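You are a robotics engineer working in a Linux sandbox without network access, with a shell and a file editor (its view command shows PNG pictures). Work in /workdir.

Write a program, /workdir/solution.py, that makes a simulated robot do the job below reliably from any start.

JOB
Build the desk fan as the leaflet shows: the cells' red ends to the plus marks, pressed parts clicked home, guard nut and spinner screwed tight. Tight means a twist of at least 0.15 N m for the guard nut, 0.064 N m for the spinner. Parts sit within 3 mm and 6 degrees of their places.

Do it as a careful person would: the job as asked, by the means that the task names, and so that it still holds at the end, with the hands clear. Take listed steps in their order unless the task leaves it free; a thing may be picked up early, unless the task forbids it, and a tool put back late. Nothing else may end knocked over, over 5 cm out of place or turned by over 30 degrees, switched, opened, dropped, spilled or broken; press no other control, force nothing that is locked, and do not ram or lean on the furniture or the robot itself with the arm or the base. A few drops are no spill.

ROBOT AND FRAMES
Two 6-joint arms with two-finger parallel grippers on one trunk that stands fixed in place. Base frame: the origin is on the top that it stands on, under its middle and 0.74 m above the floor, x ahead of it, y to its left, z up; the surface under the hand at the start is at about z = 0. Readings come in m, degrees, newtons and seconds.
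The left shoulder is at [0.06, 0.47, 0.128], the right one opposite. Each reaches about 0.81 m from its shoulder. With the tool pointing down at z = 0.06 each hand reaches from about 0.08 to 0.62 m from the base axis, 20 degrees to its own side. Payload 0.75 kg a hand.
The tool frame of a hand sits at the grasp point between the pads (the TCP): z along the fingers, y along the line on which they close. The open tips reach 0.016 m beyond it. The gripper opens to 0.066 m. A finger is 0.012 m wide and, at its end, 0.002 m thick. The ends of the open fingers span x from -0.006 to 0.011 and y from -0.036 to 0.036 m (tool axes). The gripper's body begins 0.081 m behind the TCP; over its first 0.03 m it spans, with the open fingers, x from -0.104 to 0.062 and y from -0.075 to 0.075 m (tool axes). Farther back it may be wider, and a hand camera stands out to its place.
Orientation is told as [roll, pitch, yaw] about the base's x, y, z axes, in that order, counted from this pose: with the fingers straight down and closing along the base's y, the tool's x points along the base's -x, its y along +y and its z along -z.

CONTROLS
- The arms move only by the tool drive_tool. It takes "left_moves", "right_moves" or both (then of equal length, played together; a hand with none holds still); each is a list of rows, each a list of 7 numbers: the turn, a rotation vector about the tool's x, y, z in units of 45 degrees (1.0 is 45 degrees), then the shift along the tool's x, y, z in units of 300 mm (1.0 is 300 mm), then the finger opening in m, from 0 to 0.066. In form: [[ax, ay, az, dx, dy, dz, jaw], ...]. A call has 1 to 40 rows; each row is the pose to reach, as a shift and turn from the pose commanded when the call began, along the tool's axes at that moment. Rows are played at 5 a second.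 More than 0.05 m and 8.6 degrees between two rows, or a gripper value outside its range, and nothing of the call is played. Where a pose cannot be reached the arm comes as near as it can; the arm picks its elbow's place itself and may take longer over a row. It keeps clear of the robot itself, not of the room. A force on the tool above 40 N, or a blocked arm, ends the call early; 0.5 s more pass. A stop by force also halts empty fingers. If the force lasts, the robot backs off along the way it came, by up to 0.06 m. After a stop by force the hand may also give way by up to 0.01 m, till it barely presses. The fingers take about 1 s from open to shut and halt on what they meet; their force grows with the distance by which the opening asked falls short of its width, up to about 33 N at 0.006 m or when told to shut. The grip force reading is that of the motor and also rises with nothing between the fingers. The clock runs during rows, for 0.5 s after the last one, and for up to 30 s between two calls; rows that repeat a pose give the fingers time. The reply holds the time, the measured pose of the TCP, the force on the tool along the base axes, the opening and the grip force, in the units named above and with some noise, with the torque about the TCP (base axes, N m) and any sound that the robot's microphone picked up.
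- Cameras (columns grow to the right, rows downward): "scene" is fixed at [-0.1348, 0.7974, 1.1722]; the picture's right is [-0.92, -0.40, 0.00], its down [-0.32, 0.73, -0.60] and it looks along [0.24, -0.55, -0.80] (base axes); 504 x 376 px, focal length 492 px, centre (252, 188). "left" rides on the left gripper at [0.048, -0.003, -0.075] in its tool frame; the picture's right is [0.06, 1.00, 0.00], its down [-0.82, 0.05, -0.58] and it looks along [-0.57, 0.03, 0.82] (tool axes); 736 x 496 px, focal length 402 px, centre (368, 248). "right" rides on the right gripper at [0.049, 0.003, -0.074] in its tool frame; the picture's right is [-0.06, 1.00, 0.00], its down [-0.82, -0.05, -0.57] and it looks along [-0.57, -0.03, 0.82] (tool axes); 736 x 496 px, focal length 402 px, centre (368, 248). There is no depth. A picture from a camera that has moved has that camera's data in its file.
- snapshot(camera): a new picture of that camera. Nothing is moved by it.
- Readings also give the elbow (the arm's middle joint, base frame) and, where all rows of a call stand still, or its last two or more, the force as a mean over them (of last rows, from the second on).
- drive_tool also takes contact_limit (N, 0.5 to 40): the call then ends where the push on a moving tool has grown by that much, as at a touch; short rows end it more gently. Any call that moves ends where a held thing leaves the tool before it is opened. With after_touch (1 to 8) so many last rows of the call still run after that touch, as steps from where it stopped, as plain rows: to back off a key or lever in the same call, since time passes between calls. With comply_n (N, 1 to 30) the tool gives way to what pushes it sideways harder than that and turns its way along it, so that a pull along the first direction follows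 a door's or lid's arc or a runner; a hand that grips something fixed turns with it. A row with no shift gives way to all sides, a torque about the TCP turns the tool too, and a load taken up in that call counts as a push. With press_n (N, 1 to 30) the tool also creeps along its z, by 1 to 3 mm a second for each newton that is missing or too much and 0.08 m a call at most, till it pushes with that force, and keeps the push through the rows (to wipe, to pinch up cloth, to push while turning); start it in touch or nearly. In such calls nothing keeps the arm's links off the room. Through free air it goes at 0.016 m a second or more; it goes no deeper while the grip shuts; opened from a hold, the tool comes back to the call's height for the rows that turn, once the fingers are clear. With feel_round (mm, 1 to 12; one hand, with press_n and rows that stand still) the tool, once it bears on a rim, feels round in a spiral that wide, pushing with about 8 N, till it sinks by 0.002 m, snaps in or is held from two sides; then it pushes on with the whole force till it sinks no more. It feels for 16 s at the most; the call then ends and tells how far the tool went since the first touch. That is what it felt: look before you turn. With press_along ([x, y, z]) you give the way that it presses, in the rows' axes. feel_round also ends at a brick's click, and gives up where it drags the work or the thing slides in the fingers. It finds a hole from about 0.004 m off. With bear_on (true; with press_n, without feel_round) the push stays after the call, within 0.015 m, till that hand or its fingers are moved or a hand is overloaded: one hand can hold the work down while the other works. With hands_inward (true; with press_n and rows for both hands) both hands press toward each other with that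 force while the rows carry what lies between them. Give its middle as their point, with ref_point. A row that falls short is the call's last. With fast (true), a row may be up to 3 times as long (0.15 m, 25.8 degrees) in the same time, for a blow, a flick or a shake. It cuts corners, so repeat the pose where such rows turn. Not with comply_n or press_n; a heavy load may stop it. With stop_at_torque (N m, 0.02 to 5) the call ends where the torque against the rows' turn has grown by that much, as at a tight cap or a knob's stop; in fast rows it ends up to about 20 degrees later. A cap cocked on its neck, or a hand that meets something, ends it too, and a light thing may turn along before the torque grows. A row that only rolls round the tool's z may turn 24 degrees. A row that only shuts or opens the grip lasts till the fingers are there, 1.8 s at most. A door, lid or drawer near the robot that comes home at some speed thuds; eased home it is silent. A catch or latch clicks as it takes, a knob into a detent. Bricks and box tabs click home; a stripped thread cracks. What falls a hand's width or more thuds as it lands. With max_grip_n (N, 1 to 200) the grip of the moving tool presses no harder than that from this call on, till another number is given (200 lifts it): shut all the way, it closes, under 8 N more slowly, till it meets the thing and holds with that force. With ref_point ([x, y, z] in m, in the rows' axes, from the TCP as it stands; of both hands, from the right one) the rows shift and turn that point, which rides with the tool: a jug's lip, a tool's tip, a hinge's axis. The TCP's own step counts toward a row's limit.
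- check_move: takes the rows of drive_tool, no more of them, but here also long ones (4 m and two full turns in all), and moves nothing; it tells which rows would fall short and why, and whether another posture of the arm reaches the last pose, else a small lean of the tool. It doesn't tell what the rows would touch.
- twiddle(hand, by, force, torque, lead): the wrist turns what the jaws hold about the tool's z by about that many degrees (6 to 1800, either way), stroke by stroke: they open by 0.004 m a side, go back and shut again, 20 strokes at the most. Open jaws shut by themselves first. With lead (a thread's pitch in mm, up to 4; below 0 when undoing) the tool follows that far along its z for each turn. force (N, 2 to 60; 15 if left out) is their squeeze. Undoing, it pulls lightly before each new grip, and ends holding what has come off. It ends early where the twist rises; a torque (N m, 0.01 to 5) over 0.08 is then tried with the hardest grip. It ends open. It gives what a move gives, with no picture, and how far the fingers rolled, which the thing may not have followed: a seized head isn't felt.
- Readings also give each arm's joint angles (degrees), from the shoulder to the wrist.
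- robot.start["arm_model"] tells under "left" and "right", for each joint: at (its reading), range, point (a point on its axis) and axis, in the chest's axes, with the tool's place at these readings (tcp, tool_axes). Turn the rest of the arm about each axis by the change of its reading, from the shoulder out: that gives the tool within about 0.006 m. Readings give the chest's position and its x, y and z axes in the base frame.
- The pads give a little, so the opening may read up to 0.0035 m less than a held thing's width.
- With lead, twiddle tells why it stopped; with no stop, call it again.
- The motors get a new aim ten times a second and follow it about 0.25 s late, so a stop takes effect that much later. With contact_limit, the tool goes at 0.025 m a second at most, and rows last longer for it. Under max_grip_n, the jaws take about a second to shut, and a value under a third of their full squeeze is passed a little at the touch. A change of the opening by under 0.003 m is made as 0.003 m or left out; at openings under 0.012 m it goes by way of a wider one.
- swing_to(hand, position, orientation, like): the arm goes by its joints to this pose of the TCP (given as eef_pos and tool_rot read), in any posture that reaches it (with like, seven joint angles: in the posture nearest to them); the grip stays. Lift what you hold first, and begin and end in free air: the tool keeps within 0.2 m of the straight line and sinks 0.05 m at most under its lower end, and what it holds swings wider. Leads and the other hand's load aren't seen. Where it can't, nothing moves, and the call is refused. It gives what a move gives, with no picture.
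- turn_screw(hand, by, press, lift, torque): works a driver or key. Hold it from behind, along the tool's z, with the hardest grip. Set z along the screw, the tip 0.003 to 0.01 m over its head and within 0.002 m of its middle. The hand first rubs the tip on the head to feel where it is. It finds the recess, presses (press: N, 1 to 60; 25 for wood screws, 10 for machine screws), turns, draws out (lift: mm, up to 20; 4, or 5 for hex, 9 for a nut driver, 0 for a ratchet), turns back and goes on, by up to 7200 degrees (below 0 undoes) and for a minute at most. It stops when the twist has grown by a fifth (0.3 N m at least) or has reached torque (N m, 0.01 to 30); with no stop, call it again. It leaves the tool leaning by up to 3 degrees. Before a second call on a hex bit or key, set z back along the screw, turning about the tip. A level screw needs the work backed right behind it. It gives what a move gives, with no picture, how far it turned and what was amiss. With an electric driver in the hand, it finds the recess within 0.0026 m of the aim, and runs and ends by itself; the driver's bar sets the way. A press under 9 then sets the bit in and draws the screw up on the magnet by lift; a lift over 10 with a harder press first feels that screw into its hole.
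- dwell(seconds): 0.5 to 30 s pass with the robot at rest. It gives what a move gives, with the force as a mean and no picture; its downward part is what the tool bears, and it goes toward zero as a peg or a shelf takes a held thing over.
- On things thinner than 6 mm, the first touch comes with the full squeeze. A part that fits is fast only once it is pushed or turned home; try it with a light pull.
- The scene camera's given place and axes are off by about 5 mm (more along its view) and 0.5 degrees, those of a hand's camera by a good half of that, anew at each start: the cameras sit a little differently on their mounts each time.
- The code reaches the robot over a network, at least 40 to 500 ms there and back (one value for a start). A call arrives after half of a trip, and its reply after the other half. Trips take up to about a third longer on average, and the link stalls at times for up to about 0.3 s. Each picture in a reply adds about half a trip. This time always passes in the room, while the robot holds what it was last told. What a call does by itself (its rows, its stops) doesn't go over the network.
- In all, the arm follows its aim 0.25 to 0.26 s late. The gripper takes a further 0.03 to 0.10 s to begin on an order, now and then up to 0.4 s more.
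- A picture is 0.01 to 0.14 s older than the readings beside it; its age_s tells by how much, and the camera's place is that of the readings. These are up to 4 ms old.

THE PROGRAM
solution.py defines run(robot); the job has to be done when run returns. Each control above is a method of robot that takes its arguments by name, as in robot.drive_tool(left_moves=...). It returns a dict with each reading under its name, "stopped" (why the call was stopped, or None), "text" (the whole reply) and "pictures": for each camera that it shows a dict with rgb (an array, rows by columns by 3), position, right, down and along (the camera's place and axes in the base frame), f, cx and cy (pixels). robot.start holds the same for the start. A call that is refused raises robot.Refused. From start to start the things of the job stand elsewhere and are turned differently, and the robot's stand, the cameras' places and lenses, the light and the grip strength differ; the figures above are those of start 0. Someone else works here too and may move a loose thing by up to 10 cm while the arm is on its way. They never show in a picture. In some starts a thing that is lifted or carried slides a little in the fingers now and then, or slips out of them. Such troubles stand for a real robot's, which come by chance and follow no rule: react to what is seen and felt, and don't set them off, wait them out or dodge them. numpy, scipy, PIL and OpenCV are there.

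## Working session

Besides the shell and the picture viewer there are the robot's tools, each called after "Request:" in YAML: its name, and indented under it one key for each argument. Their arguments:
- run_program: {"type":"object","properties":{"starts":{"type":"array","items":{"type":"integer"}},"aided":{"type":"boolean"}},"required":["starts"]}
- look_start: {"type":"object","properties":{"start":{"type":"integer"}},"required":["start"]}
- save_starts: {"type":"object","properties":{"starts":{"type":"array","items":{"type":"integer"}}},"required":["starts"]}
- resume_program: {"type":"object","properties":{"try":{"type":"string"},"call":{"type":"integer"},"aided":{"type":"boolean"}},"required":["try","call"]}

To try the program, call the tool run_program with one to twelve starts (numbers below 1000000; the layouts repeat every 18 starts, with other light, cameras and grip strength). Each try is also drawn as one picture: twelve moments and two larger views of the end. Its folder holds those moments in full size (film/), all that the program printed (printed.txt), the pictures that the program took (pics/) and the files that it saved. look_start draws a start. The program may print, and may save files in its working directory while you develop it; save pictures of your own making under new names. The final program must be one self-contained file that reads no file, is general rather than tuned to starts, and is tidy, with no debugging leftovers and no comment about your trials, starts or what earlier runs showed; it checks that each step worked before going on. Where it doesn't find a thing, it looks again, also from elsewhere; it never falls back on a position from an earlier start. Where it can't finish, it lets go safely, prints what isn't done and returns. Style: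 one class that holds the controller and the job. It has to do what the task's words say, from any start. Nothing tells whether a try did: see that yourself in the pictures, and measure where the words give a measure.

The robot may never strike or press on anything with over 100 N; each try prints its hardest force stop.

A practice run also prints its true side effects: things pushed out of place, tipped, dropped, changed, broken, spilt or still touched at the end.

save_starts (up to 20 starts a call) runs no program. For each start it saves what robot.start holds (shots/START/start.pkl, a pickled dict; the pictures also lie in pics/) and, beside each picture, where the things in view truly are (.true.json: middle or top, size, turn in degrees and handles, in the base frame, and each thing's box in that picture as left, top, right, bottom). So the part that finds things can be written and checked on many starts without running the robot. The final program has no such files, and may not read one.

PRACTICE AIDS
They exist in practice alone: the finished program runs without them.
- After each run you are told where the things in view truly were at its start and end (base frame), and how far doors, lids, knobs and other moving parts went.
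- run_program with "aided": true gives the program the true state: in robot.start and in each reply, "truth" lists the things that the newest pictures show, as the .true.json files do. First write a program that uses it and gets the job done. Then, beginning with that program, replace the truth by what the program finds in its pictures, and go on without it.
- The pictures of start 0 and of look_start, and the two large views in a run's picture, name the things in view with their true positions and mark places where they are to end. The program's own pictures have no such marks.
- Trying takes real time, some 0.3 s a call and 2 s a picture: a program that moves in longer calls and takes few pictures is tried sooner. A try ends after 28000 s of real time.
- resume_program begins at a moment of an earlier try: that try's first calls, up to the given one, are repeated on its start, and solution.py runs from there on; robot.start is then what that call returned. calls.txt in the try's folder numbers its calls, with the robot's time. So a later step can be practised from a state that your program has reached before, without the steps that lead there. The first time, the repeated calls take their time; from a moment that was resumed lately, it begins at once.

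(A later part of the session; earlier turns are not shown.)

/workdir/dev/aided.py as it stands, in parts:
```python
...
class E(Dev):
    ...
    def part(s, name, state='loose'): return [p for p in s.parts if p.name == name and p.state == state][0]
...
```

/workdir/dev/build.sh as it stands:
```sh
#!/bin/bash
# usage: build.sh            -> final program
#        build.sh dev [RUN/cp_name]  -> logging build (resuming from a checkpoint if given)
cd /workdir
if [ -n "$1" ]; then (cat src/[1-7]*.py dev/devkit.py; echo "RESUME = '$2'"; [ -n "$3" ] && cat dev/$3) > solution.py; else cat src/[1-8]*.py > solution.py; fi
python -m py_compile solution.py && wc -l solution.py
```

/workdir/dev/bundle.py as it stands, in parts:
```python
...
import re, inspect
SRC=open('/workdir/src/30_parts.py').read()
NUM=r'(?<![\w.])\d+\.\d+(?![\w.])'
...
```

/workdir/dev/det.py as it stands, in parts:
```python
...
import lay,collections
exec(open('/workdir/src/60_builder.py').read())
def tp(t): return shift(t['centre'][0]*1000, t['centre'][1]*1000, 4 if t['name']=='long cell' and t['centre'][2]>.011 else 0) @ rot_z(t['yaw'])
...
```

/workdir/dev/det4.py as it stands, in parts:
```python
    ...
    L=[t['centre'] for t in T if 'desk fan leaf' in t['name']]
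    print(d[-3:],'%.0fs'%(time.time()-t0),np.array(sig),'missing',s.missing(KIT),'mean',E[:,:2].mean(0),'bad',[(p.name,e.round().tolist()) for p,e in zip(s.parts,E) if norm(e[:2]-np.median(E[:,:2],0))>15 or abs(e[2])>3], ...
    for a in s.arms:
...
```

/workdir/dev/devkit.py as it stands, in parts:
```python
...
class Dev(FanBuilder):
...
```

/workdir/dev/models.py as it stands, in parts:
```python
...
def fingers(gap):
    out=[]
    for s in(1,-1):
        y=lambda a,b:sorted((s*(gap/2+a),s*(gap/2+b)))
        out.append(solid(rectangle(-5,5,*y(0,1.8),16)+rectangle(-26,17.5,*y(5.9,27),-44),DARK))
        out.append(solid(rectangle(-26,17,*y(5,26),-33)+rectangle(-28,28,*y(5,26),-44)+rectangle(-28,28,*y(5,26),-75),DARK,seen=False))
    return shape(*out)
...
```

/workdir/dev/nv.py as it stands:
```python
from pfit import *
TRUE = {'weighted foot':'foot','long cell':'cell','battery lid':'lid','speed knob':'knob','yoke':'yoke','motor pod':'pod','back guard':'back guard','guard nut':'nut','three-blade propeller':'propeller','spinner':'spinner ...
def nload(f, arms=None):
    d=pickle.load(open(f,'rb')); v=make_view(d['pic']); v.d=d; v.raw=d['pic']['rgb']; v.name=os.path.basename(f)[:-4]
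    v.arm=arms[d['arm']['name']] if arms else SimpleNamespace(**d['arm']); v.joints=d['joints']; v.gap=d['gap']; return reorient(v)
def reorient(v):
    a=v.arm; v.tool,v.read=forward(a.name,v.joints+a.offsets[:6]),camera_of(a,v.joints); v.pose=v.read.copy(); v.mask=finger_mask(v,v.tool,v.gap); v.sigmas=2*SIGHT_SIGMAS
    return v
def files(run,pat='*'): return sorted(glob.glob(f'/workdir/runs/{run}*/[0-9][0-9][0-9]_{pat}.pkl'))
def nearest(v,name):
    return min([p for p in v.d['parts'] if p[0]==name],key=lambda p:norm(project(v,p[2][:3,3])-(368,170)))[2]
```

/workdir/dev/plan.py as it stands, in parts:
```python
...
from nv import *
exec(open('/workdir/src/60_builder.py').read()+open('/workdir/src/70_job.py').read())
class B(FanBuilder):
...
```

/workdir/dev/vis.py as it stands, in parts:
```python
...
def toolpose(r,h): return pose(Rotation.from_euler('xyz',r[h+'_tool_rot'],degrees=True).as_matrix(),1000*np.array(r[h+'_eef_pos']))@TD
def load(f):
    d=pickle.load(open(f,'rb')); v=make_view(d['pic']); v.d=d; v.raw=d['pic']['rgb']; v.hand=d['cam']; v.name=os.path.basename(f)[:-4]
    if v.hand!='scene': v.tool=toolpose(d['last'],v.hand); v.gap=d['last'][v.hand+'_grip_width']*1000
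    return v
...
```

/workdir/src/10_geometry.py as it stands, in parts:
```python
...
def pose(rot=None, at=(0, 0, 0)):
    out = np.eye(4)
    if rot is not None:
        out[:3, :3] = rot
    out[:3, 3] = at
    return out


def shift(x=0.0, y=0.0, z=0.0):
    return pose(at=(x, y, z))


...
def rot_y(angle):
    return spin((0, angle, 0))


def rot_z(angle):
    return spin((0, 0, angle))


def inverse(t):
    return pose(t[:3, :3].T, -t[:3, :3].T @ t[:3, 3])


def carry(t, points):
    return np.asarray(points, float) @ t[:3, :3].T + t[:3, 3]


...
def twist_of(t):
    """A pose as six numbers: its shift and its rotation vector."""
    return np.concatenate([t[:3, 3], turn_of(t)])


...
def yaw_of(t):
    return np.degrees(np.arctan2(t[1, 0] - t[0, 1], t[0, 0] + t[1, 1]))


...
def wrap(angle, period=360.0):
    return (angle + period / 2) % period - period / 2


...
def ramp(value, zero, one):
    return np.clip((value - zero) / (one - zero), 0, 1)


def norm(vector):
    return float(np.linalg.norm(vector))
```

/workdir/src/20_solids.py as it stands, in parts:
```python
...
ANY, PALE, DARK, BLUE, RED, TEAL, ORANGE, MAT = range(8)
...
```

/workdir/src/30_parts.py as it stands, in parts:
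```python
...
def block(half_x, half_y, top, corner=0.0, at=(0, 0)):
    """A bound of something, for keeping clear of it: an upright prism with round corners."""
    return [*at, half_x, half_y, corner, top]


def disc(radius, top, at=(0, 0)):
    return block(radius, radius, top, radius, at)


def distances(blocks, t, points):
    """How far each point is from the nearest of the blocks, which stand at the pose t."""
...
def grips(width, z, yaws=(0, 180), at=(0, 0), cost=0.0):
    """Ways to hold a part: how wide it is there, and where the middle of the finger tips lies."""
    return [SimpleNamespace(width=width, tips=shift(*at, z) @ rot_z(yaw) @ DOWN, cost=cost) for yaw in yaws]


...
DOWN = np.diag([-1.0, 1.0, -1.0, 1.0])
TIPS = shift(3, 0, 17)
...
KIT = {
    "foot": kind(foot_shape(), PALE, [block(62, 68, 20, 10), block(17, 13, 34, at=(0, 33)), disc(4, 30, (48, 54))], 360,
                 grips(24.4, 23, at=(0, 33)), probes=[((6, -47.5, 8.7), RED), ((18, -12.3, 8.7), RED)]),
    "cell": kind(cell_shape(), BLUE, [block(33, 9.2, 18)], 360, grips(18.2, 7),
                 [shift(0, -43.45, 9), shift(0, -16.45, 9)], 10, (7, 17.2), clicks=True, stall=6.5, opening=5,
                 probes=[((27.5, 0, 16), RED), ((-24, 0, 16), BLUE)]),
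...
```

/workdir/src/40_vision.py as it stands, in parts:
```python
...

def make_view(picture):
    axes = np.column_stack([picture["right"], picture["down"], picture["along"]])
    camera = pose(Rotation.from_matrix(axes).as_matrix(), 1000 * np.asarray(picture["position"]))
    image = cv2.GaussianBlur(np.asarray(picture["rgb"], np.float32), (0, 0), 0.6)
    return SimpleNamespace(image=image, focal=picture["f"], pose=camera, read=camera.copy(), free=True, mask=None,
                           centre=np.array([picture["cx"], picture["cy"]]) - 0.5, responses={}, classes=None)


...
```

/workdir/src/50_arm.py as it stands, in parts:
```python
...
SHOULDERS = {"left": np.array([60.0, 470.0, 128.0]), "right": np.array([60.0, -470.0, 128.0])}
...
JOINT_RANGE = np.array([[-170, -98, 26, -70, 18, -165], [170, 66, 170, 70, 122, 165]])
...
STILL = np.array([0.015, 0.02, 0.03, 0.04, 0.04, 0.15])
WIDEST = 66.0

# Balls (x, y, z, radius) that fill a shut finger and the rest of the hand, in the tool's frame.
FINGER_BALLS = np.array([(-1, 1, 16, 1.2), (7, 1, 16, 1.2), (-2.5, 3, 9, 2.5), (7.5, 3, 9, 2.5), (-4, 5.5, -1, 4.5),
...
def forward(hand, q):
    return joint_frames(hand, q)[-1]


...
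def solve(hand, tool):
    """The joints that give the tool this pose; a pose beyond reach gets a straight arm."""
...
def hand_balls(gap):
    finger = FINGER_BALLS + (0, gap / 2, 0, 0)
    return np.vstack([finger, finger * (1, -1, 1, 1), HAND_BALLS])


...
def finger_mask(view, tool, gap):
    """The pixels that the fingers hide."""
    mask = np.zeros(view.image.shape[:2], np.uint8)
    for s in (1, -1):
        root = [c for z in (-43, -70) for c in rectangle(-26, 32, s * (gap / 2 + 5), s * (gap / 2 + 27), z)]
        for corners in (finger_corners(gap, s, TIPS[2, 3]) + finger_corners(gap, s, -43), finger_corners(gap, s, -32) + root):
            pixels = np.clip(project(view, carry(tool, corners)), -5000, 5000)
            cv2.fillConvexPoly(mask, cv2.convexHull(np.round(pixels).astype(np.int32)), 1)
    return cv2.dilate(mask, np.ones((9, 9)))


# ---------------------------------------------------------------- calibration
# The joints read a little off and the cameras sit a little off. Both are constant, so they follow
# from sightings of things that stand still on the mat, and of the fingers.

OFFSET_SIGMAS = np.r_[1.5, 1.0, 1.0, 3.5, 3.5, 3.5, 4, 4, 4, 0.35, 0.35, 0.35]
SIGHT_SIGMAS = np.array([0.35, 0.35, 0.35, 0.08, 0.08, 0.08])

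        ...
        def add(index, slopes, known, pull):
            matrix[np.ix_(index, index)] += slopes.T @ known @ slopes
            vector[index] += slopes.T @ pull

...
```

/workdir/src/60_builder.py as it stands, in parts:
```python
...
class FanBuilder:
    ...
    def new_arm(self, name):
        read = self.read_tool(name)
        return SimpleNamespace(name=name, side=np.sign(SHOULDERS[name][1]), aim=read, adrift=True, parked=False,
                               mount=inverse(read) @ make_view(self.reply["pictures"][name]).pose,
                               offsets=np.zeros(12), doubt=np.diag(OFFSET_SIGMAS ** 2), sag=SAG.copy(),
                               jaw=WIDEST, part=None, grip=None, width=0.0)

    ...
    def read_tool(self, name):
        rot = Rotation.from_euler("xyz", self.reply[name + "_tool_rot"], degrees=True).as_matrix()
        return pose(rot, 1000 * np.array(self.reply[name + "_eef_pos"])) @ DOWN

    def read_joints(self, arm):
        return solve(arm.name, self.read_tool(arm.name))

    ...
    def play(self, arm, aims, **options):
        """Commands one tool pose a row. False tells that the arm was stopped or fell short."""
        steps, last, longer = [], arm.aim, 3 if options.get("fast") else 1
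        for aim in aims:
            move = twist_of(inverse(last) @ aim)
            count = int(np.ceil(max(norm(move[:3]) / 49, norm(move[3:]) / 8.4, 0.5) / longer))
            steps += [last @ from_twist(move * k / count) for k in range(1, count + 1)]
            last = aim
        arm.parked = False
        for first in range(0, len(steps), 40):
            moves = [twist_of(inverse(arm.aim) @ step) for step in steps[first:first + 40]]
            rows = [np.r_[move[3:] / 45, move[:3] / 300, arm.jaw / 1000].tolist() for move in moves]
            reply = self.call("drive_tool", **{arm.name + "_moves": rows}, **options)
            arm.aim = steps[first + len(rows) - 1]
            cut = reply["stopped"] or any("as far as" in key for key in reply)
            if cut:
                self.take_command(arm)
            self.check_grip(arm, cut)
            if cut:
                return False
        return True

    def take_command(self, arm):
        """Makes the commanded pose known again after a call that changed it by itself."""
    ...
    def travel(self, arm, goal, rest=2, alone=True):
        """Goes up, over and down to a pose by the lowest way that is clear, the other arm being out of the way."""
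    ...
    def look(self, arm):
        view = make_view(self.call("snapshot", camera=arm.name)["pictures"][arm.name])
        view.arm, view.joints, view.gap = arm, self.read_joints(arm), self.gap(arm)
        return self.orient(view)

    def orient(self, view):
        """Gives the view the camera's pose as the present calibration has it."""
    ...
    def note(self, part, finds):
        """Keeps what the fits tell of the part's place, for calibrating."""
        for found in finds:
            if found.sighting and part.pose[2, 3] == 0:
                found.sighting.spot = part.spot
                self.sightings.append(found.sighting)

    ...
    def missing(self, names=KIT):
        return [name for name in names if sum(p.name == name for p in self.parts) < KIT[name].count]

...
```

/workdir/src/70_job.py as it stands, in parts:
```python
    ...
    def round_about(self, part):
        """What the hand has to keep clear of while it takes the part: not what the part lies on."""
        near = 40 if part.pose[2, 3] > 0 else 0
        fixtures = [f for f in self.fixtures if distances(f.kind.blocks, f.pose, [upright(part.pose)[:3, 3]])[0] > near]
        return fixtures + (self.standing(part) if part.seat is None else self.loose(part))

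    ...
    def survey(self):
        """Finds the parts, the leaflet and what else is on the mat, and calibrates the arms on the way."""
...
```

```bash
cd /workdir; cat dev/det.py | head -40; python - <<'E'
import re
p='/workdir/src/40_vision.py'; s=open(p).read()
s=s.replace('''def make_view(picture):
    axes = np.column_stack([picture["right"], picture["down"], picture["along"]])
    camera = pose(Rotation.from_matrix(axes).as_matrix(), 1000 * np.asarray(picture["position"]))
    image = cv2.GaussianBlur(np.asarray(picture["rgb"], np.float32), (0, 0), 0.6)
''','''def make_view(picture, balance=(1, 1, 1)):
    """The view in a picture, its colours multiplied by the white balance. Blown highlights stay white."""
    axes = np.column_stack([picture["right"], picture["down"], picture["along"]])
    camera = pose(Rotation.from_matrix(axes).as_matrix(), 1000 * np.asarray(picture["position"]))
    raw = cv2.GaussianBlur(np.asarray(picture["rgb"], np.float32), (0, 0), 0.6)
    image = raw * np.float32(balance)
    image = np.minimum(image + ramp(raw, 235, 252) * (image.max(2, keepdims=True) - image), 255)
''')
open(p,'w').write(s)
p='/workdir/src/50_arm.py'; s=open(p).read()
s=s.replace('''    return cv2.dilate(mask, np.ones((9, 9)))

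''','''    return cv2.dilate(mask, np.ones((9, 9)))


def white_balance(view, tool, gap):
    """The gains that take the camera's colour cast away, going by the grey of the fingers."""
    colour = np.median(view.image[cv2.erode(finger_mask(view, tool, gap), np.ones((41, 41))) > 0], axis=0)
    return FINGER_GREY * colour[1] / colour

''')
s=s.replace('''WIDEST = 66.0
''','''WIDEST = 66.0
FINGER_GREY = np.array([0.97, 1.0, 0.92])
''')
open(p,'w').write(s)
p='/workdir/src/60_builder.py'; s=open(p).read()
s=s.replace('''        read = self.read_tool(name)
        return SimpleNamespace(name=name, side=np.sign(SHOULDERS[name][1]), aim=read, adrift=True, parked=False,
                               mount=inverse(read) @ make_view(self.reply["pictures"][name]).pose,
''','''        read, view = self.read_tool(name), make_view(self.reply["pictures"][name])
        return SimpleNamespace(name=name, side=np.sign(SHOULDERS[name][1]), aim=read, adrift=True, parked=False,
                               mount=inverse(read) @ view.pose, balance=white_balance(view, read, WIDEST),
''')
s=s.replace('''["pictures"][arm.name])
        view.arm''','''["pictures"][arm.name], arm.balance)
        view.arm''')
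s=s.replace("if found.sighting and part.pose[2, 3] == 0:","if found.sighting and part.pose[2, 3] < 1:")
open(p,'w').write(s)
p='/workdir/src/70_job.py'; s=open(p).read()
s=s.replace("near = 40 if part.pose[2, 3] > 0 else 0","near = 40 if part.pose[2, 3] > 1 else 0")
open(p,'w').write(s)
p='/workdir/src/30_parts.py'; s=open(p).read()
s=s.replace('''grips(24.4, 23, at=(0, 33)), probes=[((6, -47.5, 8.7), RED), ((18, -12.3, 8.7), RED)]),''','''grips(24.4, 23, at=(0, 33))),''')
open(p,'w').write(s)
E
cat > dev/t36.py <<'E'
from nv import *
for s in (2,4):
    st=pickle.load(open(f'/workdir/shots/{s}/start.pkl','rb'))
    for h in ('left','right'):
        v=make_view(st['pictures'][h]); print(s,h,white_balance(v,toolpose(st,h),66),[white_balance(w,w.tool,66) for w in map(nload,files(f'022_start{s}',h[0]+'_survey')[:3])])
for s in list(range(20))+[21,25,32,36,39,43,50,118,1003,5007]:
    st=pickle.load(open(f'/workdir/shots/{s}/start.pkl','rb'))
    print(s,*[white_balance(make_view(st['pictures'][h]),toolpose(st,h),66)[::2] for h in ('left','right')],end=' | ')
E
cd dev; OMP_NUM_THREADS=1 python t36.py
```

```text
from nv import *
import lay,collections
exec(open('/workdir/src/60_builder.py').read())
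def tp(t): return shift(t['centre'][0]*1000, t['centre'][1]*1000, 4 if t['name']=='long cell' and t['centre'][2]>.011 else 0) @ rot_z(t['yaw'])
def setup(d):
    s=FanBuilder.__new__(FanBuilder); s.parts=[]; s.sightings=[]; arms={}; views=[]; T=[]
    for f in sorted(glob.glob(d+'/0*.pkl')):
        x=pickle.load(open(f,'rb')); a=arms.setdefault(x['arm']['name'],SimpleNamespace(**x['arm'])); views.append(s.orient(nload(f,arms)))
        for t in x['truth']:
            if not any(o['name']==t['name'] and norm(np.subtract(o['centre'],t['centre']))<.01 for o in T): T.append(t)
    s.arms=list(arms.values()); return s,views,T
def err(f,T):
    c=[t for t in T if TRUE.get(t['name'])==f.name]
    if not c: return np.array([999,999,999])
    t=min(c,key=lambda t:norm((tp(t)-f.pose)[:2,3])); return np.r_[(f.pose-tp(t))[:2,3],wrap(yaw_of(f.pose)-t['yaw'],KIT[f.name].period or 1e-9)]
if __name__=='__main__':
  for d in sorted(glob.glob('../runs/021_*'))[int(sys.argv[1]):int(sys.argv[2])]:
    s,views,T=setup(d); t0=time.time()
    for v in views:
        F=hunt(v,list(KIT),[])
        print(d[-3:],v.name[:5],'%.1f'%(time.time()-t0),' | '.join('%s %.2f %.2f %d %s'%(f.name,f.share,f.outline,f.count,err(f,T).round().astype(int)) for f in F))
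2 left [1.01 1.   1.03] [array([0.99, 1.  , 0.99]), array([0.97, 1.  , 1.02]), array([0.97, 1.  , 1.03])]
2 right [0.93 1.   1.07] [array([0.95, 1.  , 1.04]), array([0.94, 1.  , 1.05]), array([0.95, 1.  , 1.06])]
4 left [1.11 1.   0.95] [array([1.08, 1.  , 0.92]), array([1.06, 1.  , 0.95]), array([1.1 , 1.  , 0.92])]
4 right [1.04 1.   0.94] [array([1.05, 1.  , 0.92]), array([1.07, 1.  , 0.93]), array([1.05, 1.  , 0.94])]
0 [1.03 0.99] [1.01 0.98] | 1 [1.   0.97] [1.04 0.91] | 2 [1.01 1.03] [0.93 1.07] | 3 [1.   0.96] [0.95 1.01] | 4 [1.11 0.95] [1.04 0.94] | 5 [0.99 1.02] [1.01 0.99] | 6 [0.94 1.05] [0.98 0.99] | 7 [0.98 0.99] [0.96 0.99] | 8 [1.07 0.97] [1.07 0.97] | 9 [0.95 1.01] [0.99 0.98] | 10 [1.06 0.99] [1.02 1.  ] | 11 [1.04 1.01] [1.11 0.96] | 12 [1.04 1.01] [0.98 1.03] | 13 [1.02 1.01] [1.01 0.99] | 14 [0.99 0.97] [1.01 0.98] | 15 [0.96 1.09] [0.99 1.08] | 16 [0.96 1.03] [0.93 1.03] | 17 [1.   0.97] [0.95 1.02] | 18 [1.   0.99] [1.03 1.  ] | 19 [0.99 1.02] [1.01 0.99] | 21 [0.98 1.  ] [0.97 0.98] | 25 [1. 1.] [0.91 1.06] | 32 [0.95 1.01] [1.02 0.96] | 36 [1.   1.02] [0.95 1.04] | 39 [0.98 1.  ] [1.01 1.01] | 43 [1.03 0.95] [1.03 0.97] | 50 [0.99 1.03] [1.04 1.08] | 118 [0.98 1.02] [0.98 0.98] | 1003 [0.96 1.08] [0.94 1.1 ] | 5007 [0.97 1.01] [0.95 1.02] | 
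```

```bash
cd /workdir; cat >> dev/nv.py <<'E'
_bal={}
def bload(f, arms=None):
    """with white balance from the run's first picture of that hand"""
    v=nload(f,arms); key=(os.path.dirname(f),v.arm.name)
    if key not in _bal:
        if 'balance' in v.d['arm']: _bal[key]=v.d['arm']['balance']
        else: w=nload(sorted(glob.glob(key[0]+'/[0-9][0-9][0-9]_%s_*.pkl'%v.arm.name[0]))[0]); _bal[key]=white_balance(w,w.tool,w.gap)
    v.image=make_view(v.d['pic'],_bal[key]).image; return v
def L(run,n,arms=None): return bload(glob.glob(f'/workdir/runs/{run}/{n:03d}_*.pkl')[0],arms)
class U(pickle.Unpickler):
    def find_class(s,m,n):
        try: return super().find_class(m,n)
        except Exception: return SimpleNamespace
def cp(run,name): return U(open(f'/workdir/runs/{run}/cp_{name}.pkl','rb')).load()
E
cat > dev/det5.py <<'E'
from nv import *
exec(open('/workdir/src/60_builder.py').read()+open('/workdir/src/70_job.py').read())
cv2.setNumThreads(1)
def tp(t): return shift(t['centre'][0]*1000, t['centre'][1]*1000, 4 if t['name']=='long cell' and t['centre'][2]>.011 else 0) @ rot_z(t['yaw'])
def err(f,T):
    c=[t for t in T if TRUE.get(t['name'])==f.name]
    if not c: return np.array([999,999,999,0])
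    t=min(c,key=lambda t:norm((tp(t)-f.pose)[:2,3])); return np.r_[(f.pose-tp(t))[:3,3],wrap(yaw_of(f.pose)-t['yaw'],KIT[f.name].period or 1e-9)]
def replay(d):
    s=FanBuilder.__new__(FanBuilder); s.parts=[]; s.fan=[]; s.sightings=[]; s.sweeps=0; s.fixtures=[]; s.walls=[]; arms={}; views=[]; T=[]
    for f in sorted(glob.glob(d+'/0*.pkl'))[:12]:
        x=pickle.load(open(f,'rb')); a=arms.setdefault(x['arm']['name'],SimpleNamespace(**x['arm'],part=None)); views.append(s.orient(bload(f,arms)))
        for t in x['truth'] or []:
            if not any(o['name']==t['name'] and norm(np.subtract(o['centre'],t['centre']))<.01 for o in T): T.append(t)
    s.arms=list(arms.values()); s.sweep=lambda arm,detour:[v for v in views if v.arm is arm]
    try: s.survey()
    except Setback as e: print('  ',e)
    return s,views,T
if __name__=='__main__':
  for d in sorted(glob.glob('/workdir/runs/'+sys.argv[2]))[int(sys.argv[1])::2]:
    t0=time.time(); s,views,T=replay(d); E=np.array([err(p,T) for p in s.parts])
    print(d[-3:],'%.0fs'%(time.time()-t0),'missing',s.missing(),'mean',E[:,:2].mean(0).round(),'bad',[(p.name,e.round().tolist()) for p,e in zip(s.parts,E) if norm(e[:2]-np.median(E[:,:2],0))>15 or abs(e[3])>3 or abs(e[2])>1],'misfit %.0f'%max(x.misfit for x in s.sightings),'least',sorted((sum(x.spot is p.spot for x in s.sightings),p.name) for p in s.parts)[:2],flush=True)
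E
cd dev; (OMP_NUM_THREADS=1 python det5.py 0 '02[14]_*' > /tmp/a0 2>&1 &  OMP_NUM_THREADS=1 python det5.py 1 '02[14]_*' > /tmp/a1 2>&1; wait); cat /tmp/a0 /tmp/a1 | cut -c1-200
```

```text
100 39s missing [] mean [-2.  1.] bad [] misfit 54 least [(2, 'cap'), (2, 'clip')]
102 36s missing [] mean [ 2. -0.] bad [] misfit 5 least [(2, 'cap'), (2, 'knob')]
104 55s missing [] mean [6. 1.] bad [] misfit 46 least [(0, 'cell'), (1, 'nut')]
107 43s missing [] mean [3. 2.] bad [] misfit 6 least [(0, 'cap'), (2, 'cell')]
111 41s missing [] mean [ 6. -3.] bad [] misfit 13 least [(2, 'cap'), (2, 'cell')]
114 51s missing [] mean [-3.  2.] bad [] misfit 30 least [(2, 'clip'), (2, 'pod')]
216 46s missing [] mean [ 1. -3.] bad [] misfit 13 least [(1, 'cap'), (2, 'clip')]
219 42s missing [] mean [ 6. -3.] bad [] misfit 11 least [(1, 'cap'), (2, 'clip')]
221 44s missing [] mean [7. 0.] bad [] misfit 3 least [(1, 'cap'), (2, 'cell')]
223 44s missing [] mean [ 9. -1.] bad [] misfit 48 least [(0, 'cell'), (2, 'pod')]
230 32s missing [] mean [7. 2.] bad [] misfit 6 least [(0, 'cell'), (1, 'knob')]
101 42s missing [] mean [0. 0.] bad [] misfit 38 least [(3, 'cap'), (3, 'lid')]
103 36s missing [] mean [ 4. -4.] bad [] misfit 30 least [(1, 'cap'), (2, 'clip')]
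106 42s missing [] mean [-4. -1.] bad [] misfit 6 least [(2, 'cell'), (3, 'cap')]
108 46s missing [] mean [ 1. -3.] bad [] misfit 31 least [(1, 'cap'), (2, 'spinner')]
113 45s missing [] mean [ 8. -0.] bad [] misfit 3 least [(1, 'cap'), (2, 'cell')]
115 41s missing [] mean [ 9. -1.] bad [] misfit 23 least [(0, 'cell'), (2, 'propeller')]
217 47s missing [] mean [-4.  1.] bad [] misfit 20 least [(2, 'cap'), (3, 'cell')]
220 52s missing [] mean [-3.  1.] bad [] misfit 41 least [(2, 'cap'), (2, 'lid')]
222 48s missing [] mean [-2.  2.] bad [('propeller', [-16.0, 3.0, 0.0, 2.0])] misfit 20 least [(2, 'lid'), (2, 'nut')]
224 37s missing [] mean [-0.  4.] bad [] misfit 9 least [(1, 'cell'), (2, 'clip')]
```

```bash
cd /workdir
cat > dev/e6.py <<'E'
def run(robot):
    s = Dev(robot); arm = s.arms[0]; rng = np.random.default_rng(1); out = []
    s.take_command(arm); s.travel(arm, shift(280, 437, 120) @ DOWN, alone=False)
    while len(out) < 420:
        r, a = rng.uniform(95, 230), rng.uniform(-115, 60)
        lean = rng.choice([0, 0, 10, -10, 20, -20, 30, -30])
        tool = shift(60, 470) @ rot_z(a) @ shift(r, 0, rng.choice([22, 24, 30, 45, 60, 85])) @ rot_z(rng.uniform(-160, 160)) @ DOWN @ rot_y(lean)
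        q = solve('left', tool)
        if min((q - JOINT_RANGE[0]).min(), (JOINT_RANGE[1] - q).min()) < 0: continue
        way = forward('left', np.r_[q[0], s.read_joints(arm)[1:5], q[5]])
        half = forward('left', (solve('left', way) + s.read_joints(arm)) / 2)
        jaw = float(rng.choice([0.03, 0.066]))
        rows = [np.r_[m[3:] / 45, m[:3] / 300, jaw].tolist() for m in (twist_of(inverse(arm.aim) @ t) for t in (half, way, tool))]
        try: reply = robot.check_move(left_moves=rows)
        except robot.Refused as e: reply = dict(text='REFUSED ' + str(e))
        out.append((tool, jaw, q, reply['text']))
    pickle.dump(out, open('checks.pkl', 'wb'))
E
dev/build.sh dev "" e6.py
```

```text
2133 solution.py
```

Request:
run_program:
  starts: [2]

```text
start 2: the program ran to its end; ended at 41 s after 422 calls; force stops 0; side effects: none; picture: runs/025_start2/film.png
truly, at the start (base frame, m): weighted foot middle [0.243, 0.025, 0.017], turned 66.0 degrees; back guard middle [0.415, 0.205, 0.022], turned -90.0 degrees; three-blade propeller middle [0.542, 0.433, 0.01], turned 103.0 degrees; front guard middle [0.398, -0.169, 0.021], turned -87.0 degrees; long cell middle [0.21, 0.385, 0.009], turned 10.0 degrees; long cell middle [0.341, 0.364, 0.009], turned 178.0 degrees; battery lid middle [0.125, 0.17, 0.009], turned 4.0 degrees; speed knob middle [0.445, 0.352, 0.007], turned -139.0 degrees; yoke middle [0.426, 0.071, 0.029], turned 157.0 degrees; motor pod middle [0.338, -0.326, 0.044], turned 0.0 degrees; guard nut middle [0.392, -0.402, 0.006], turned 171.0 degrees; spinner middle [0.529, -0.3, 0.008], turned 127.0 degrees; centre cap middle [0.523, -0.403, 0.005], turned 89.0 degrees; long cell rest middle [0.275,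 0.155, 0.004], turned -90.0 degrees; desk fan leaflet middle [0.589, 0.02, 0.133], turned -90.0 degrees; yoke rest middle [0.275, -0.115, 0.006], turned -90.0 degrees
truly, at the end (base frame, m): weighted foot middle [0.243, 0.025, 0.017], turned 66.0 degrees; back guard middle [0.415, 0.205, 0.022], turned -90.0 degrees; three-blade propeller middle [0.542, 0.433, 0.01], turned 103.0 degrees; front guard middle [0.398, -0.169, 0.021], turned -87.0 degrees; long cell middle [0.21, 0.385, 0.009], turned 10.0 degrees; long cell middle [0.341, 0.364, 0.009], turned 178.0 degrees; battery lid middle [0.125, 0.17, 0.009], turned 4.0 degrees; speed knob middle [0.445, 0.352, 0.007], turned -139.0 degrees; yoke middle [0.426, 0.071, 0.029], turned 157.0 degrees; motor pod middle [0.338, -0.326, 0.044], turned 0.0 degrees; guard nut middle [0.392, -0.402, 0.006], turned 171.0 degrees; spinner middle [0.529, -0.3, 0.008], turned 127.0 degrees; centre cap middle [0.523, -0.403, 0.005], turned 89.0 degrees; scent pad middle [0.31, 0.53, 0.005], turned -90.0 degrees; scent cap middle [0.365, 0.565, 0.007], turned -90.0 degrees; speed wheel middle [0.31, 0.6, 0.006], turned -90.0 degrees
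```

```bash
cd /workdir
cat > dev/t37.py <<'E'
from nv import *
import re,collections
C=pickle.load(open('/workdir/runs/025_start2/checks.pkl','rb'))
cnt=collections.Counter(re.sub(r'[-\d.]+','#',c[3])[:230] for c in C)
for k,n in cnt.most_common(8): print(n,k)
E
cd dev; OMP_NUM_THREADS=1 python t37.py
```

```text
207 every row is in reach
126 left hand would fall short: row # (row #: the arm would meet the robot's body; short by # m and # degrees; no clear posture reaches the last pose from here)
49 left hand would fall short: row # (row #: the arm would meet the robot's body; short by # m and # degrees; no clear posture reaches the last pose from here; it does with the tool turned by [#, #, #] degrees about the base axes)
20 left hand would fall short: row #, # (row #: joint # at its end (# is at the shoulder); short by # m and # degrees; another posture of the arm reaches the last pose)
8 left hand would fall short: row #, # (row #: joint # at its end (# is at the shoulder); short by # m and # degrees; no clear posture reaches the last pose from here; it does with the tool turned by [#, #, #] degrees about the base
7 left hand would fall short: row #, # (row #: joint # at its end (# is at the shoulder); short by # m and # degrees; no clear posture reaches the last pose from here)
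2 left hand would fall short: row # (row #: joint # at its end (# is at the shoulder); short by # m and # degrees; no clear posture reaches the last pose from here; it does with the tool turned by [#, #, #] degrees about the base ax
1 left hand would fall short: row # (row #: joint # at its end (# is at the shoulder); short by # m and # degrees; another posture of the arm reaches the last pose)
```

```bash
cd /workdir; cat > dev/t37.py <<'E'
from nv import *
C=pickle.load(open('/workdir/runs/025_start2/checks.pkl','rb'))
C=[c for c in C if 'every row' in c[3] or ('fall short: row 3 (' in c[3] and 'body' in c[3])]
y=np.array(['body' in c[3] for c in C]); print(len(C),y.sum())
def feats(c):
    t,jaw,q,_=c; b=hand_balls(jaw*1000); P=carry(t,b[:,:3]); r=np.hypot(*(P[:,:2]-(60,470)).T)-b[:,3]
    return dict(q3=q[2],q2=-q[1],tcp=-np.hypot(*(t[:2,3]-(60,470))),wrist=-np.hypot(*(carry(t,(0,0,-200))[:2]-(60,470))),
      fing=-r[:24].min(),hand=-r[24:].min(),body=-r[24:28].min(),cam=-r[28:30].min(),motor=-r[30:32].min(),mid=-r[32],
      p100=-np.hypot(*(carry(t,(0,0,-100))[:2]-(60,470))))
F=[feats(c) for c in C]
for k in F[0]:
    x=np.array([f[k] for f in F]); e=[((x>t)!=y).sum() for t in np.sort(x)]
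    print(k,'errors',min(e),'thr %.0f'%np.sort(x)[np.argmin(e)],'safe below %.0f'%x[y].min(),'lost',((x>x[y].min())&~y).sum())
im=np.full((560,1400,3),255,np.uint8)
for c,f,b in zip(C,F,y):
    col=(0,0,255) if b else (0,150,0)
    cv2.circle(im,(int(350+2*c[2][5]),int(560+3*(f['p100']+70))),3,col,-1)
    cv2.circle(im,(int(1050+3*c[2][0]),int(560+3*(f['hand']-0))),3,col,-1)
for r in range(80,250,20): cv2.putText(im,str(r),(2,560-3*(r-70)),0,0.4,(0,0,0))
for r in range(0,180,20): cv2.putText(im,str(r),(1350,560-3*r),0,0.4,(0,0,0))
cv2.imwrite('m1.png',im)
E
cd dev; OMP_NUM_THREADS=1 python t37.py
```

```text
382 175
q3 errors 62 thr 153 safe below 140 lost 156
q2 errors 90 thr 20 safe below 4 lost 179
tcp errors 53 thr -148 safe below -206 lost 133
wrist errors 70 thr -173 safe below -228 lost 151
fing errors 35 thr -108 safe below -150 lost 114
hand errors 48 thr -95 safe below -120 lost 80
body errors 44 thr -101 safe below -145 lost 119
cam errors 76 thr -131 safe below -185 lost 135
motor errors 77 thr -156 safe below -194 lost 129
mid errors 51 thr -129 safe below -157 lost 98
p100 errors 47 thr -174 safe below -181 lost 61
```

View /workdir/dev/m1.png

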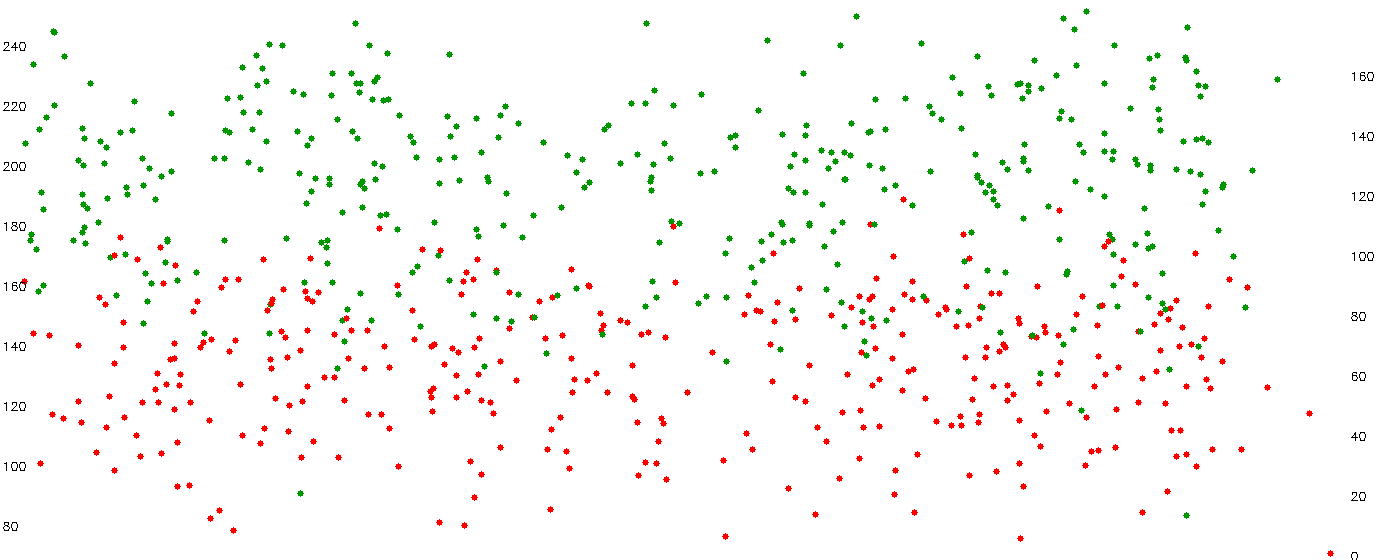

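```bash
cd /workdir; cat > dev/t38.py <<'E'
from nv import *
from scipy.optimize import differential_evolution
C=pickle.load(open('/workdir/runs/025_start2/checks.pkl','rb'))
C=[c for c in C if 'every row' in c[3] or ('fall short: row 3 (' in c[3] and 'body' in c[3])]
y=np.array(['body' in c[3] for c in C])
B=[hand_balls(c[1]*1000) for c in C]; P=np.array([carry(c[0],b[:,:3])-(60,470,0) for c,b in zip(C,B)]); R=B[0][:,3]
def room(p):
    a,b,corner,top,yaw,r2,x0=p; corner=min(corner,a,b)
    return (distances(np.array([block(a,b,top,corner,(x0,0)),disc(r2,200)]),rot_z(yaw),P.reshape(-1,3)).reshape(len(C),-1)-R).min(1)
def cost(p):
    d=room(p); return np.logaddexp(0,np.where(y,d,-d)/2).sum()
r=differential_evolution(cost,[(70,170),(70,170),(0,120),(10,160),(-90,90),(40,130),(-40,40)],maxiter=45,popsize=10,seed=1,polish=False)
d=room(r.x); print(r.x,r.fun,((d<0)!=y).sum(),np.sort(d[y])[-8:],np.sort(d[~y])[:8])
E
cd dev; OMP_NUM_THREADS=1 python t38.py; python - <<'E'
import pickle
print(pickle.load(open('/workdir/shots/2/start.pkl','rb'))['arm_model']['left']['joints'][0] if 'joints' in pickle.load(open('/workdir/shots/2/start.pkl','rb'))['arm_model']['left'] else str(pickle.load(open('/workdir/shots/2/start.pkl','rb'))['arm_model']['left'])[:900])
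E
```

```text
[126.54 109.57 112.4   85.93  -7.57  40.16  -4.06] 61.651750922170386 21 [ 3.27  4.35  4.76  5.69  6.88  8.59 11.11 12.69] [-18.99  -7.67  -3.47  -2.35  -1.82  -1.78  -1.77  -1.75]
{'at': [55.72, 39.16, 0.0, 32.92, 0.01, 108.65, 55.63], 'range': [[-175.0, 175.0], [-104.0, 70.0], [0.0, 0.0], [2.0, 178.0], [-175.0, 175.0], [-105.0, 126.0], [-175.0, 175.0]], 'point': [[0.06, 0.47, -0.048], [0.06, 0.47, 0.0], [0.06, 0.47, 0.0], [0.1927, 0.2753, 0.195], [0.2999, 0.118, 0.2565], [0.3535, 0.0394, 0.2873], [0.3527, 0.0405, 0.1826]], 'axis': [[0.0, 0.0, -1.0], [0.8263, 0.5632, 0.0], [0.0, 0.0, 0.0], [0.8263, 0.5632, 0.0], [-0.5359, 0.7863, -0.3076], [0.8264, 0.5632, -0.0002], [0.0074, -0.0105, 0.9999]], 'slides': [False, False, False, False, False, False, False], 'tcp': [0.3521, 0.0415, 0.0876], 'tool_axes': [[-1.0, 0.0009, 0.0067], [0.001, 0.9999, 0.0105], [-0.0066, 0.0105, -0.9999]]}
```

```bash
cd /workdir; awk '/===== cell1/,/===== lid0/' runs/024_start220/dev.txt | sed -E 's/^\[([0-9]+) t[0-9]+ r[0-9]+ (p[0-9]+)\] +/\2 /; s/drive_tool //; s/ +/ /g' | cut -c1-150; cat > dev/t39.py <<'E'
from nv import *
out=[]
for s in list(range(20))+[21,25,32,36,39,43,50,118,1003,5007]:
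    seen=set()
    for f in glob.glob(f'/workdir/shots/{s}/pics/*.true.json'):
        import json; J=json.load(open(f)); J=J if isinstance(J,list) else J.get('things',J.get('objects'))
        for t in J:
            if t['name'] in TRUE and abs(t['centre'][1])<.525:
                k=KIT[TRUE[t['name']]]; T=shift(t['centre'][0]*1000,t['centre'][1]*1000)@rot_z(t['yaw'])
                for h,S in SHOULDERS.items():
                    d=np.hypot(*(carry(T,k.rim)[:,:2]-S[:2]).T).min(); key=(k.name,round(t['centre'][0],2))
                    if d<135 and key not in seen: seen.add(key); out.append((round(d),s,k.name,round(norm(T[:2,3]-S[:2]))))
print(sorted(out))
E
cd dev; OMP_NUM_THREADS=1 python t39.py
```

```text
p35 ===== cell1
p35 choose cell [ 99.3 200.6 0. ] left lean 0 gap 38 score 13.3 q [-81. -1. 134. 0. 47. -68.]
p36 sight cell 0.88 0.94 248 [-0. -1.7 0.3]
p37 sight cell 0.86 0.94 246 [-0. -0.3 -0. ]
p38 held 0.85 203 [ 0.6 -0. 1.3 0.1 0.3 -0.2] gap 16.5
p39 held 0.75 203 [ 0. 0.1 0.1 -0.1 0. 0.2] gap 16.5
p39 fan foot 0.96/350 cell 0.54/184 [-0.8 -0.2 -0.1 -0.1]
p40 held 0.74 203 [ 0. 0. 0.1 -0.1 0.2 -0.1] gap 16.5
p40 fan foot 0.95/350 cell 0.51/173 [-0. -0. -0.1 0.1]
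p40 push l 4 [ 0.1 -0.2 5.3] F [-0. 0. 5.] 10.3(2.4) 8.3(2.6) 7.6(2.9)
p40 push l 7 [0.1 0.2 4.2] F [ 2. -8. 14.] 
p40 push l 11 [-0.3 0.4 3.6] F [-0. -3. 14.] 
p40 push l 15 [-0.3 0.4 3.5] F [ 2. -7. 20.] 
p40 push l 19 [-0.3 0.4 3.2] F [ 3. -8. 20.] 
p40 push l 23 [-0.5 0.3 2.2] F [-2. 0. 22.] 
p40 push l 27 [-0.5 0.4 1.4] F [ 3. -7. 25.] 
p41 fan foot 0.96/350 cell 0.79/196 cell 0.87/198 [-0.4 0. 0.6 -0.4] miss cell [-0.9 -0.4 0.2 -0.2 6.2 1.1] rise 0.0
p42 fan foot 0.94/350 cell 0.84/250 cell 0.86/196 [-0.3 0.1 0.6 0.2] miss cell [-0.7 2.1 0.9 -0.5 5.8 -1. ] rise 0.0
 SETBACK the cell sits askew
p42 RECOVER after the cell sits askew False
p42 choose cell [240.7 52.1 9.9] left lean 0 gap 23 score 7.8 q [-69. 26. 92. 6. 61. -71.]
p43 fan foot 0.94/350 cell 0.80/250 ? 0.92/198 [ 0.4 -0.2 -0.5 -0.4] miss cell [-1.7 -0.7 1.8 -2.4 9.2 1.3] rise 0.0
p44 fan foot 0.97/350 cell 0.35/193 ? 0.90/245 [-0.2 -0.1 -0.4 0.3] miss cell [-3.6 -0.6 1.2 0.4 12.6 0.3] rise 0.0
p45 held 0.78 207 [ 0.6 0.2 -1.7 0.2 1.8 0.1] gap 16.5
p46 held 0.74 207 [ 0. -0. -0. 0. 0. 0.1] gap 16.5
p46 fan foot 0.95/350 cell 0.77/196 [ 0.4 -0.9 -0.1 -0. ]
p47 held 0.71 207 [0.1 0. 0. 0. 0.2 0.1] gap 16.5
p47 fan foot 0.96/350 cell 0.51/174 [-0.1 0.3 0.1 0.1]
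p47 push l 4 [0.5 0.3 2.7] F [ 4. -8. 9.] 7.3(1.2) 5.1(1.3) 3.6(1.1)
p47 push l 7 [0.4 0.7 1.1] F [ 2. -1. 8.] 
 #208 {'heard': 'snap'}
p47 push l 11 [ 0.6 1. -1.7] F [ 5. -11. 13.] 
p47 truth foot [0.243, 0.036] 180.0 [('cell', 2, -17, 38, -1), ('cell', 0, -44, 20, 0)]
p47 ===== lid0
[(93, 8, 'cell', 126)]
```

```bash
cd /workdir; grep -h -oE "F \[.*\] [-0-9.]+\(.*" runs/024_*/dev.txt | sed -E 's/F \[[^]]*\] //' | awk '{printf "%s | ", $0; if (NR%4==0) print ""}' | cut -c1-220; echo; grep -n -E "push l 4 \[ ?0.1 -0.2  ?5.3" runs/024_start220/dev.txt | cut -c1-40; cat > dev/t40.py <<'E'
from nv import *
log=pickle.load(open(f'/workdir/runs/{sys.argv[1]}/log.pkl','rb')); h=sys.argv[2]; a,b=int(sys.argv[3]),int(sys.argv[4])
prev=None
for n,name,kw,r in log:
    if a<=n<=b and name=='drive_tool':
        t=toolpose(r,h); q=solve(h,t); rows=np.array(kw[h+'_moves']); 
        print(n,len(rows),'tip',(t@TIPS)[:3,3],'dq',None if prev is None else q-prev,'F',r[h+'_ft_force']); prev=q
E
```

```text
8.7(2.1) 6.8(2.1) 5.6(1.7) | 9.1(0.3) 6.7(0.3) 5.6(0.4) | 5.0(0.5) 2.5(0.3) | 8.1(0.4) 4.9(1.3) 4.0(0.7) | 
12.1(0.6) 9.1(0.3) 8.7(0.5) 4.6(0.3) 2.6(0.1) | 11.4(1.2) 10.1(2.0) 8.8(0.8) 8.4(0.8) | 12.5(1.4) 11.1(1.3) 5.1(1.4) 2.8(1.0) 1.4(1.2) | 9.6(0.9) 8.1(0.4) 8.0(0.4) 7.9(0.5) | 
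29.8(1.4) 24.1(0.5) 22.6(0.6) 17.5(0.8) 14.4(0.5) 13.2(0.6) 9.3(0.5) 5.5(0.4) 3.9(0.5) | 5.9(0.5) 5.8(0.6) 5.7(0.8) | 12.8(0.4) 10.6(0.7) 4.9(1.4) 1.7(0.7) 1.4(0.4) | 7.8(0.3) 4.2(0.3) 3.9(0.6) | 
4.9(0.7) 3.4(0.3) 3.2(0.6) | 2.3(0.3) 2.1(0.3) | 9.0(0.5) 6.2(0.9) 4.9(0.9) | 10.3(2.4) 8.3(2.6) 7.6(2.9) | 
7.3(1.2) 5.1(1.3) 3.6(1.1) | 5.6(0.9) 2.7(1.0) | 6.8(1.2) 5.0(0.5) 3.2(0.6) | 14.3(0.6) 11.4(1.7) 11.3(1.8) 11.2(1.8) | 
13.1(1.1) 13.2(1.8) 12.0(2.0) | 13.6(0.5) 10.8(1.2) 7.5(0.5) 4.2(1.5) 4.0(0.5) | 10.2(0.6) 7.5(0.9) 7.5(0.3) 7.4(0.3) | 26.0(0.6) 23.7(0.4) 23.2(0.8) 20.6(0.7) 16.7(0.5) 14.0(0.5) 10.6(0.6) 6.4(0.3) 2.0(0.6) | 
8.1(1.3) 5.4(0.3) 5.4(0.4) | 13.4(1.6) 8.6(0.8) 6.3(1.5) 4.6(2.0) 3.3(1.0) | 7.9(0.5) 7.8(0.5) 4.2(0.2) | 5.9(0.2) 4.6(0.4) 2.3(0.4) | 
4.4(0.6) 1.5(0.4) | 8.0(1.1) 6.4(0.4) 5.4(0.4) | 8.0(0.8) 6.4(0.9) 5.3(0.7) | 8.8(1.4) 6.0(1.4) 4.7(1.0) | 
5.8(0.7) 1.9(1.2) | 7.8(2.3) 5.2(1.4) 3.4(0.9) | 14.9(0.9) 11.5(0.9) 8.2(0.3) 5.2(0.3) 2.8(0.1) | 12.3(1.1) 12.5(0.8) 9.6(1.5) 9.4(1.5) | 
14.1(1.7) 10.3(0.7) 8.7(0.8) 5.4(1.0) 3.0(1.3) | 12.2(0.4) 10.5(0.5) 6.6(0.1) 6.7(0.3) 6.6(0.4) | 22.8(1.6) 21.2(0.3) 18.7(0.6) 14.8(0.5) 13.4(0.5) 12.6(0.6) 8.1(0.5) 6.0(0.5) 1.8(0.3) | 6.3(0.5) 4.7(0.2) 4.7(0.7) | 
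11.4(0.6) 9.4(1.3) 5.4(1.7) 4.0(1.1) 1.3(0.9) | 7.6(0.9) 5.0(0.7) 1.7(0.6) | 4.5(0.6) 2.0(0.5) 1.3(0.2) | 9.1(0.5) 8.4(0.2) 5.2(0.6) | 
10.0(1.9) 7.8(1.9) 5.2(2.1) | 9.4(2.1) 7.1(1.4) 6.7(0.3) | 8.5(0.9) 5.8(0.6) 3.5(0.4) | 5.9(1.2) 1.8(0.9) | 
7.6(0.7) 5.4(1.1) 1.1(0.7) | 14.5(0.1) 12.8(1.0) 10.6(1.4) 7.5(0.4) 3.9(0.2) | 13.1(0.4) 9.7(0.5) 6.3(0.4) 5.4(0.5) 2.0(0.6) | 13.0(0.1) 10.9(0.6) 7.6(0.5) 4.3(0.9) 1.1(0.3) | 
13.2(0.4) 9.5(0.3) 6.7(0.0) 6.8(0.2) 6.7(0.3) | 25.6(0.3) 22.1(0.4) 21.5(0.1) 18.7(0.8) 15.3(0.5) 10.7(0.6) 8.0(0.4) 4.0(0.6) 1.8(0.6) | 4.9(0.7) 4.9(0.1) 4.8(0.1) | 9.5(1.0) 8.0(0.6) 3.9(0.6) 2.6(0.4) 0.4(0.4) | 
7.2(1.2) 5.2(0.2) 2.3(0.4) | 6.7(0.3) 2.1(0.2) 1.8(0.2) | 7.0(1.8) 4.3(1.6) | 

50:[161 t310 r415 p40]   push l 4 [ 0.1 
```

```bash
cd /workdir/dev; OMP_NUM_THREADS=1 python t40.py 024_start220 l 152 162 2>&1 | tail -1; OMP_NUM_THREADS=1 python t40.py 024_start220 left 151 162 | tr -s ' '; echo; OMP_NUM_THREADS=1 python t40.py 024_start224 left 156 170 | tr -s ' '
```

```text
KeyError: 'l_tool_rot'
151 3 tip [239.57 46.75 32.37] dq None F [-0.1, 0.8, -2.1]
152 3 tip [241.27 45.47 30.85] dq [ 0.03 0.24 -0.08 0.24 -0.46 -0.47] F [-3.3, 8.1, -2.2]
153 3 tip [239.65 46.1 26.97] dq [ 0. 0.27 0.37 -0.37 -0.39 0.16] F [-1.1, 2.6, -3.0]
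154 3 tip [238.54 48.06 28.36] dq [-0.17 -0.02 -0.28 0.34 1.04 0.07] F [-1.8, 7.0, -4.7]
155 3 tip [238.97 46.77 28.76] dq [-0. -0. -0.07 -0.03 -0.24 0.01] F [-3.6, 7.2, -2.7]
156 3 tip [239.27 45.68 29.47] dq [ 0.04 -0.04 -0.07 -0.13 -0.16 0.1 ] F [-1.9, 2.4, -2.0]
157 3 tip [239.48 45.67 29.57] dq [ 0.02 0.01 -0.03 0.01 0.03 -0.18] F [0.6, -1.2, -0.3]
158 3 tip [241.21 44.88 26.87] dq [ 0.22 0.08 0.45 -0.16 -1.13 0.1 ] F [0.4, -2.1, -1.3]
159 3 tip [241.17 44.65 24.86] dq [-0.09 0.09 0.28 0.17 -0.54 -0.16] F [-1.3, 5.4, -0.8]
160 3 tip [240.8 43.95 24.16] dq [-0.12 0.12 -0.05 0.12 -0.11 -0.28] F [-1.3, 4.8, 3.2]
161 5 tip [239.35 46.12 21.77] dq [ 0.05 0.23 0.09 -0.27 0.42 0.16] F [-0.3, 0.0, 5.2]
162 5 tip [239.38 46.53 20.67] dq [-0.02 0.01 0.22 0.1 -0.27 0.04] F [2.5, -8.1, 14.3]

156 3 tip [252.71 46.12 47.55] dq None F [-3.5, 5.0, -0.7]
158 4 tip [254.11 44.99 48.41] dq [ 1.8 5.81 -6.04 -6.21 7.24 0.95] F [4.1, -4.7, -0.2]
159 3 tip [256.01 46.15 46.03] dq [ 0.26 0.27 0. 0.07 -0.07 0.04] F [-3.9, 3.3, -0.5]
160 3 tip [256.5 44.71 42.43] dq [-0.03 0.58 -0.39 -0.07 -0.24 0.14] F [3.9, -3.2, -1.1]
161 3 tip [252.23 47.02 40.67] dq [-0.27 -0.13 0.91 0.13 0.14 -0.05] F [-5.5, 6.9, -4.0]
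162 3 tip [253.99 44.93 42.55] dq [ 0. -0. -0.64 -0.03 -0.06 0. ] F [9.7, -10.6, -2.4]
163 3 tip [254.08 45.57 43.37] dq [ 0.04 -0.04 -0.03 0.01 0.22 -0.04] F [-5.2, 4.9, -3.7]
164 3 tip [255.6 45.04 43.03] dq [ 0.15 -0.02 0.02 -0.07 -0.32 0.09] F [11.6, -11.4, -1.7]
165 3 tip [255.08 46.06 44.28] dq [-0.03 0.01 -0.15 0.06 0.5 -0. ] F [-6.7, 7.3, -3.8]
166 3 tip [255.14 43.63 41.66] dq [-0.12 0.07 0.13 -0. -0.87 0.24] F [7.4, -7.1, -0.6]
167 3 tip [255.05 43.63 39.44] dq [-0.02 0.1 0.19 0.1 -0.31 0.28] F [-0.6, 0.8, -1.4]
168 3 tip [255.68 43.69 36.79] dq [ 0.06 0.11 0.22 0.12 -0.44 0.43] F [-10.0, 10.2, -0.7]
169 5 tip [257.2 46.39 33.63] dq [-0.07 0. 0.01 1.3 -0.08 -0.49] F [2.8, -4.6, 7.6]
170 5 tip [257.72 46.38 31.3 ] dq [-0.18 -0.03 0.02 0.74 -0.44 0.04] F [-0.1, -4.1, 15.3]
```

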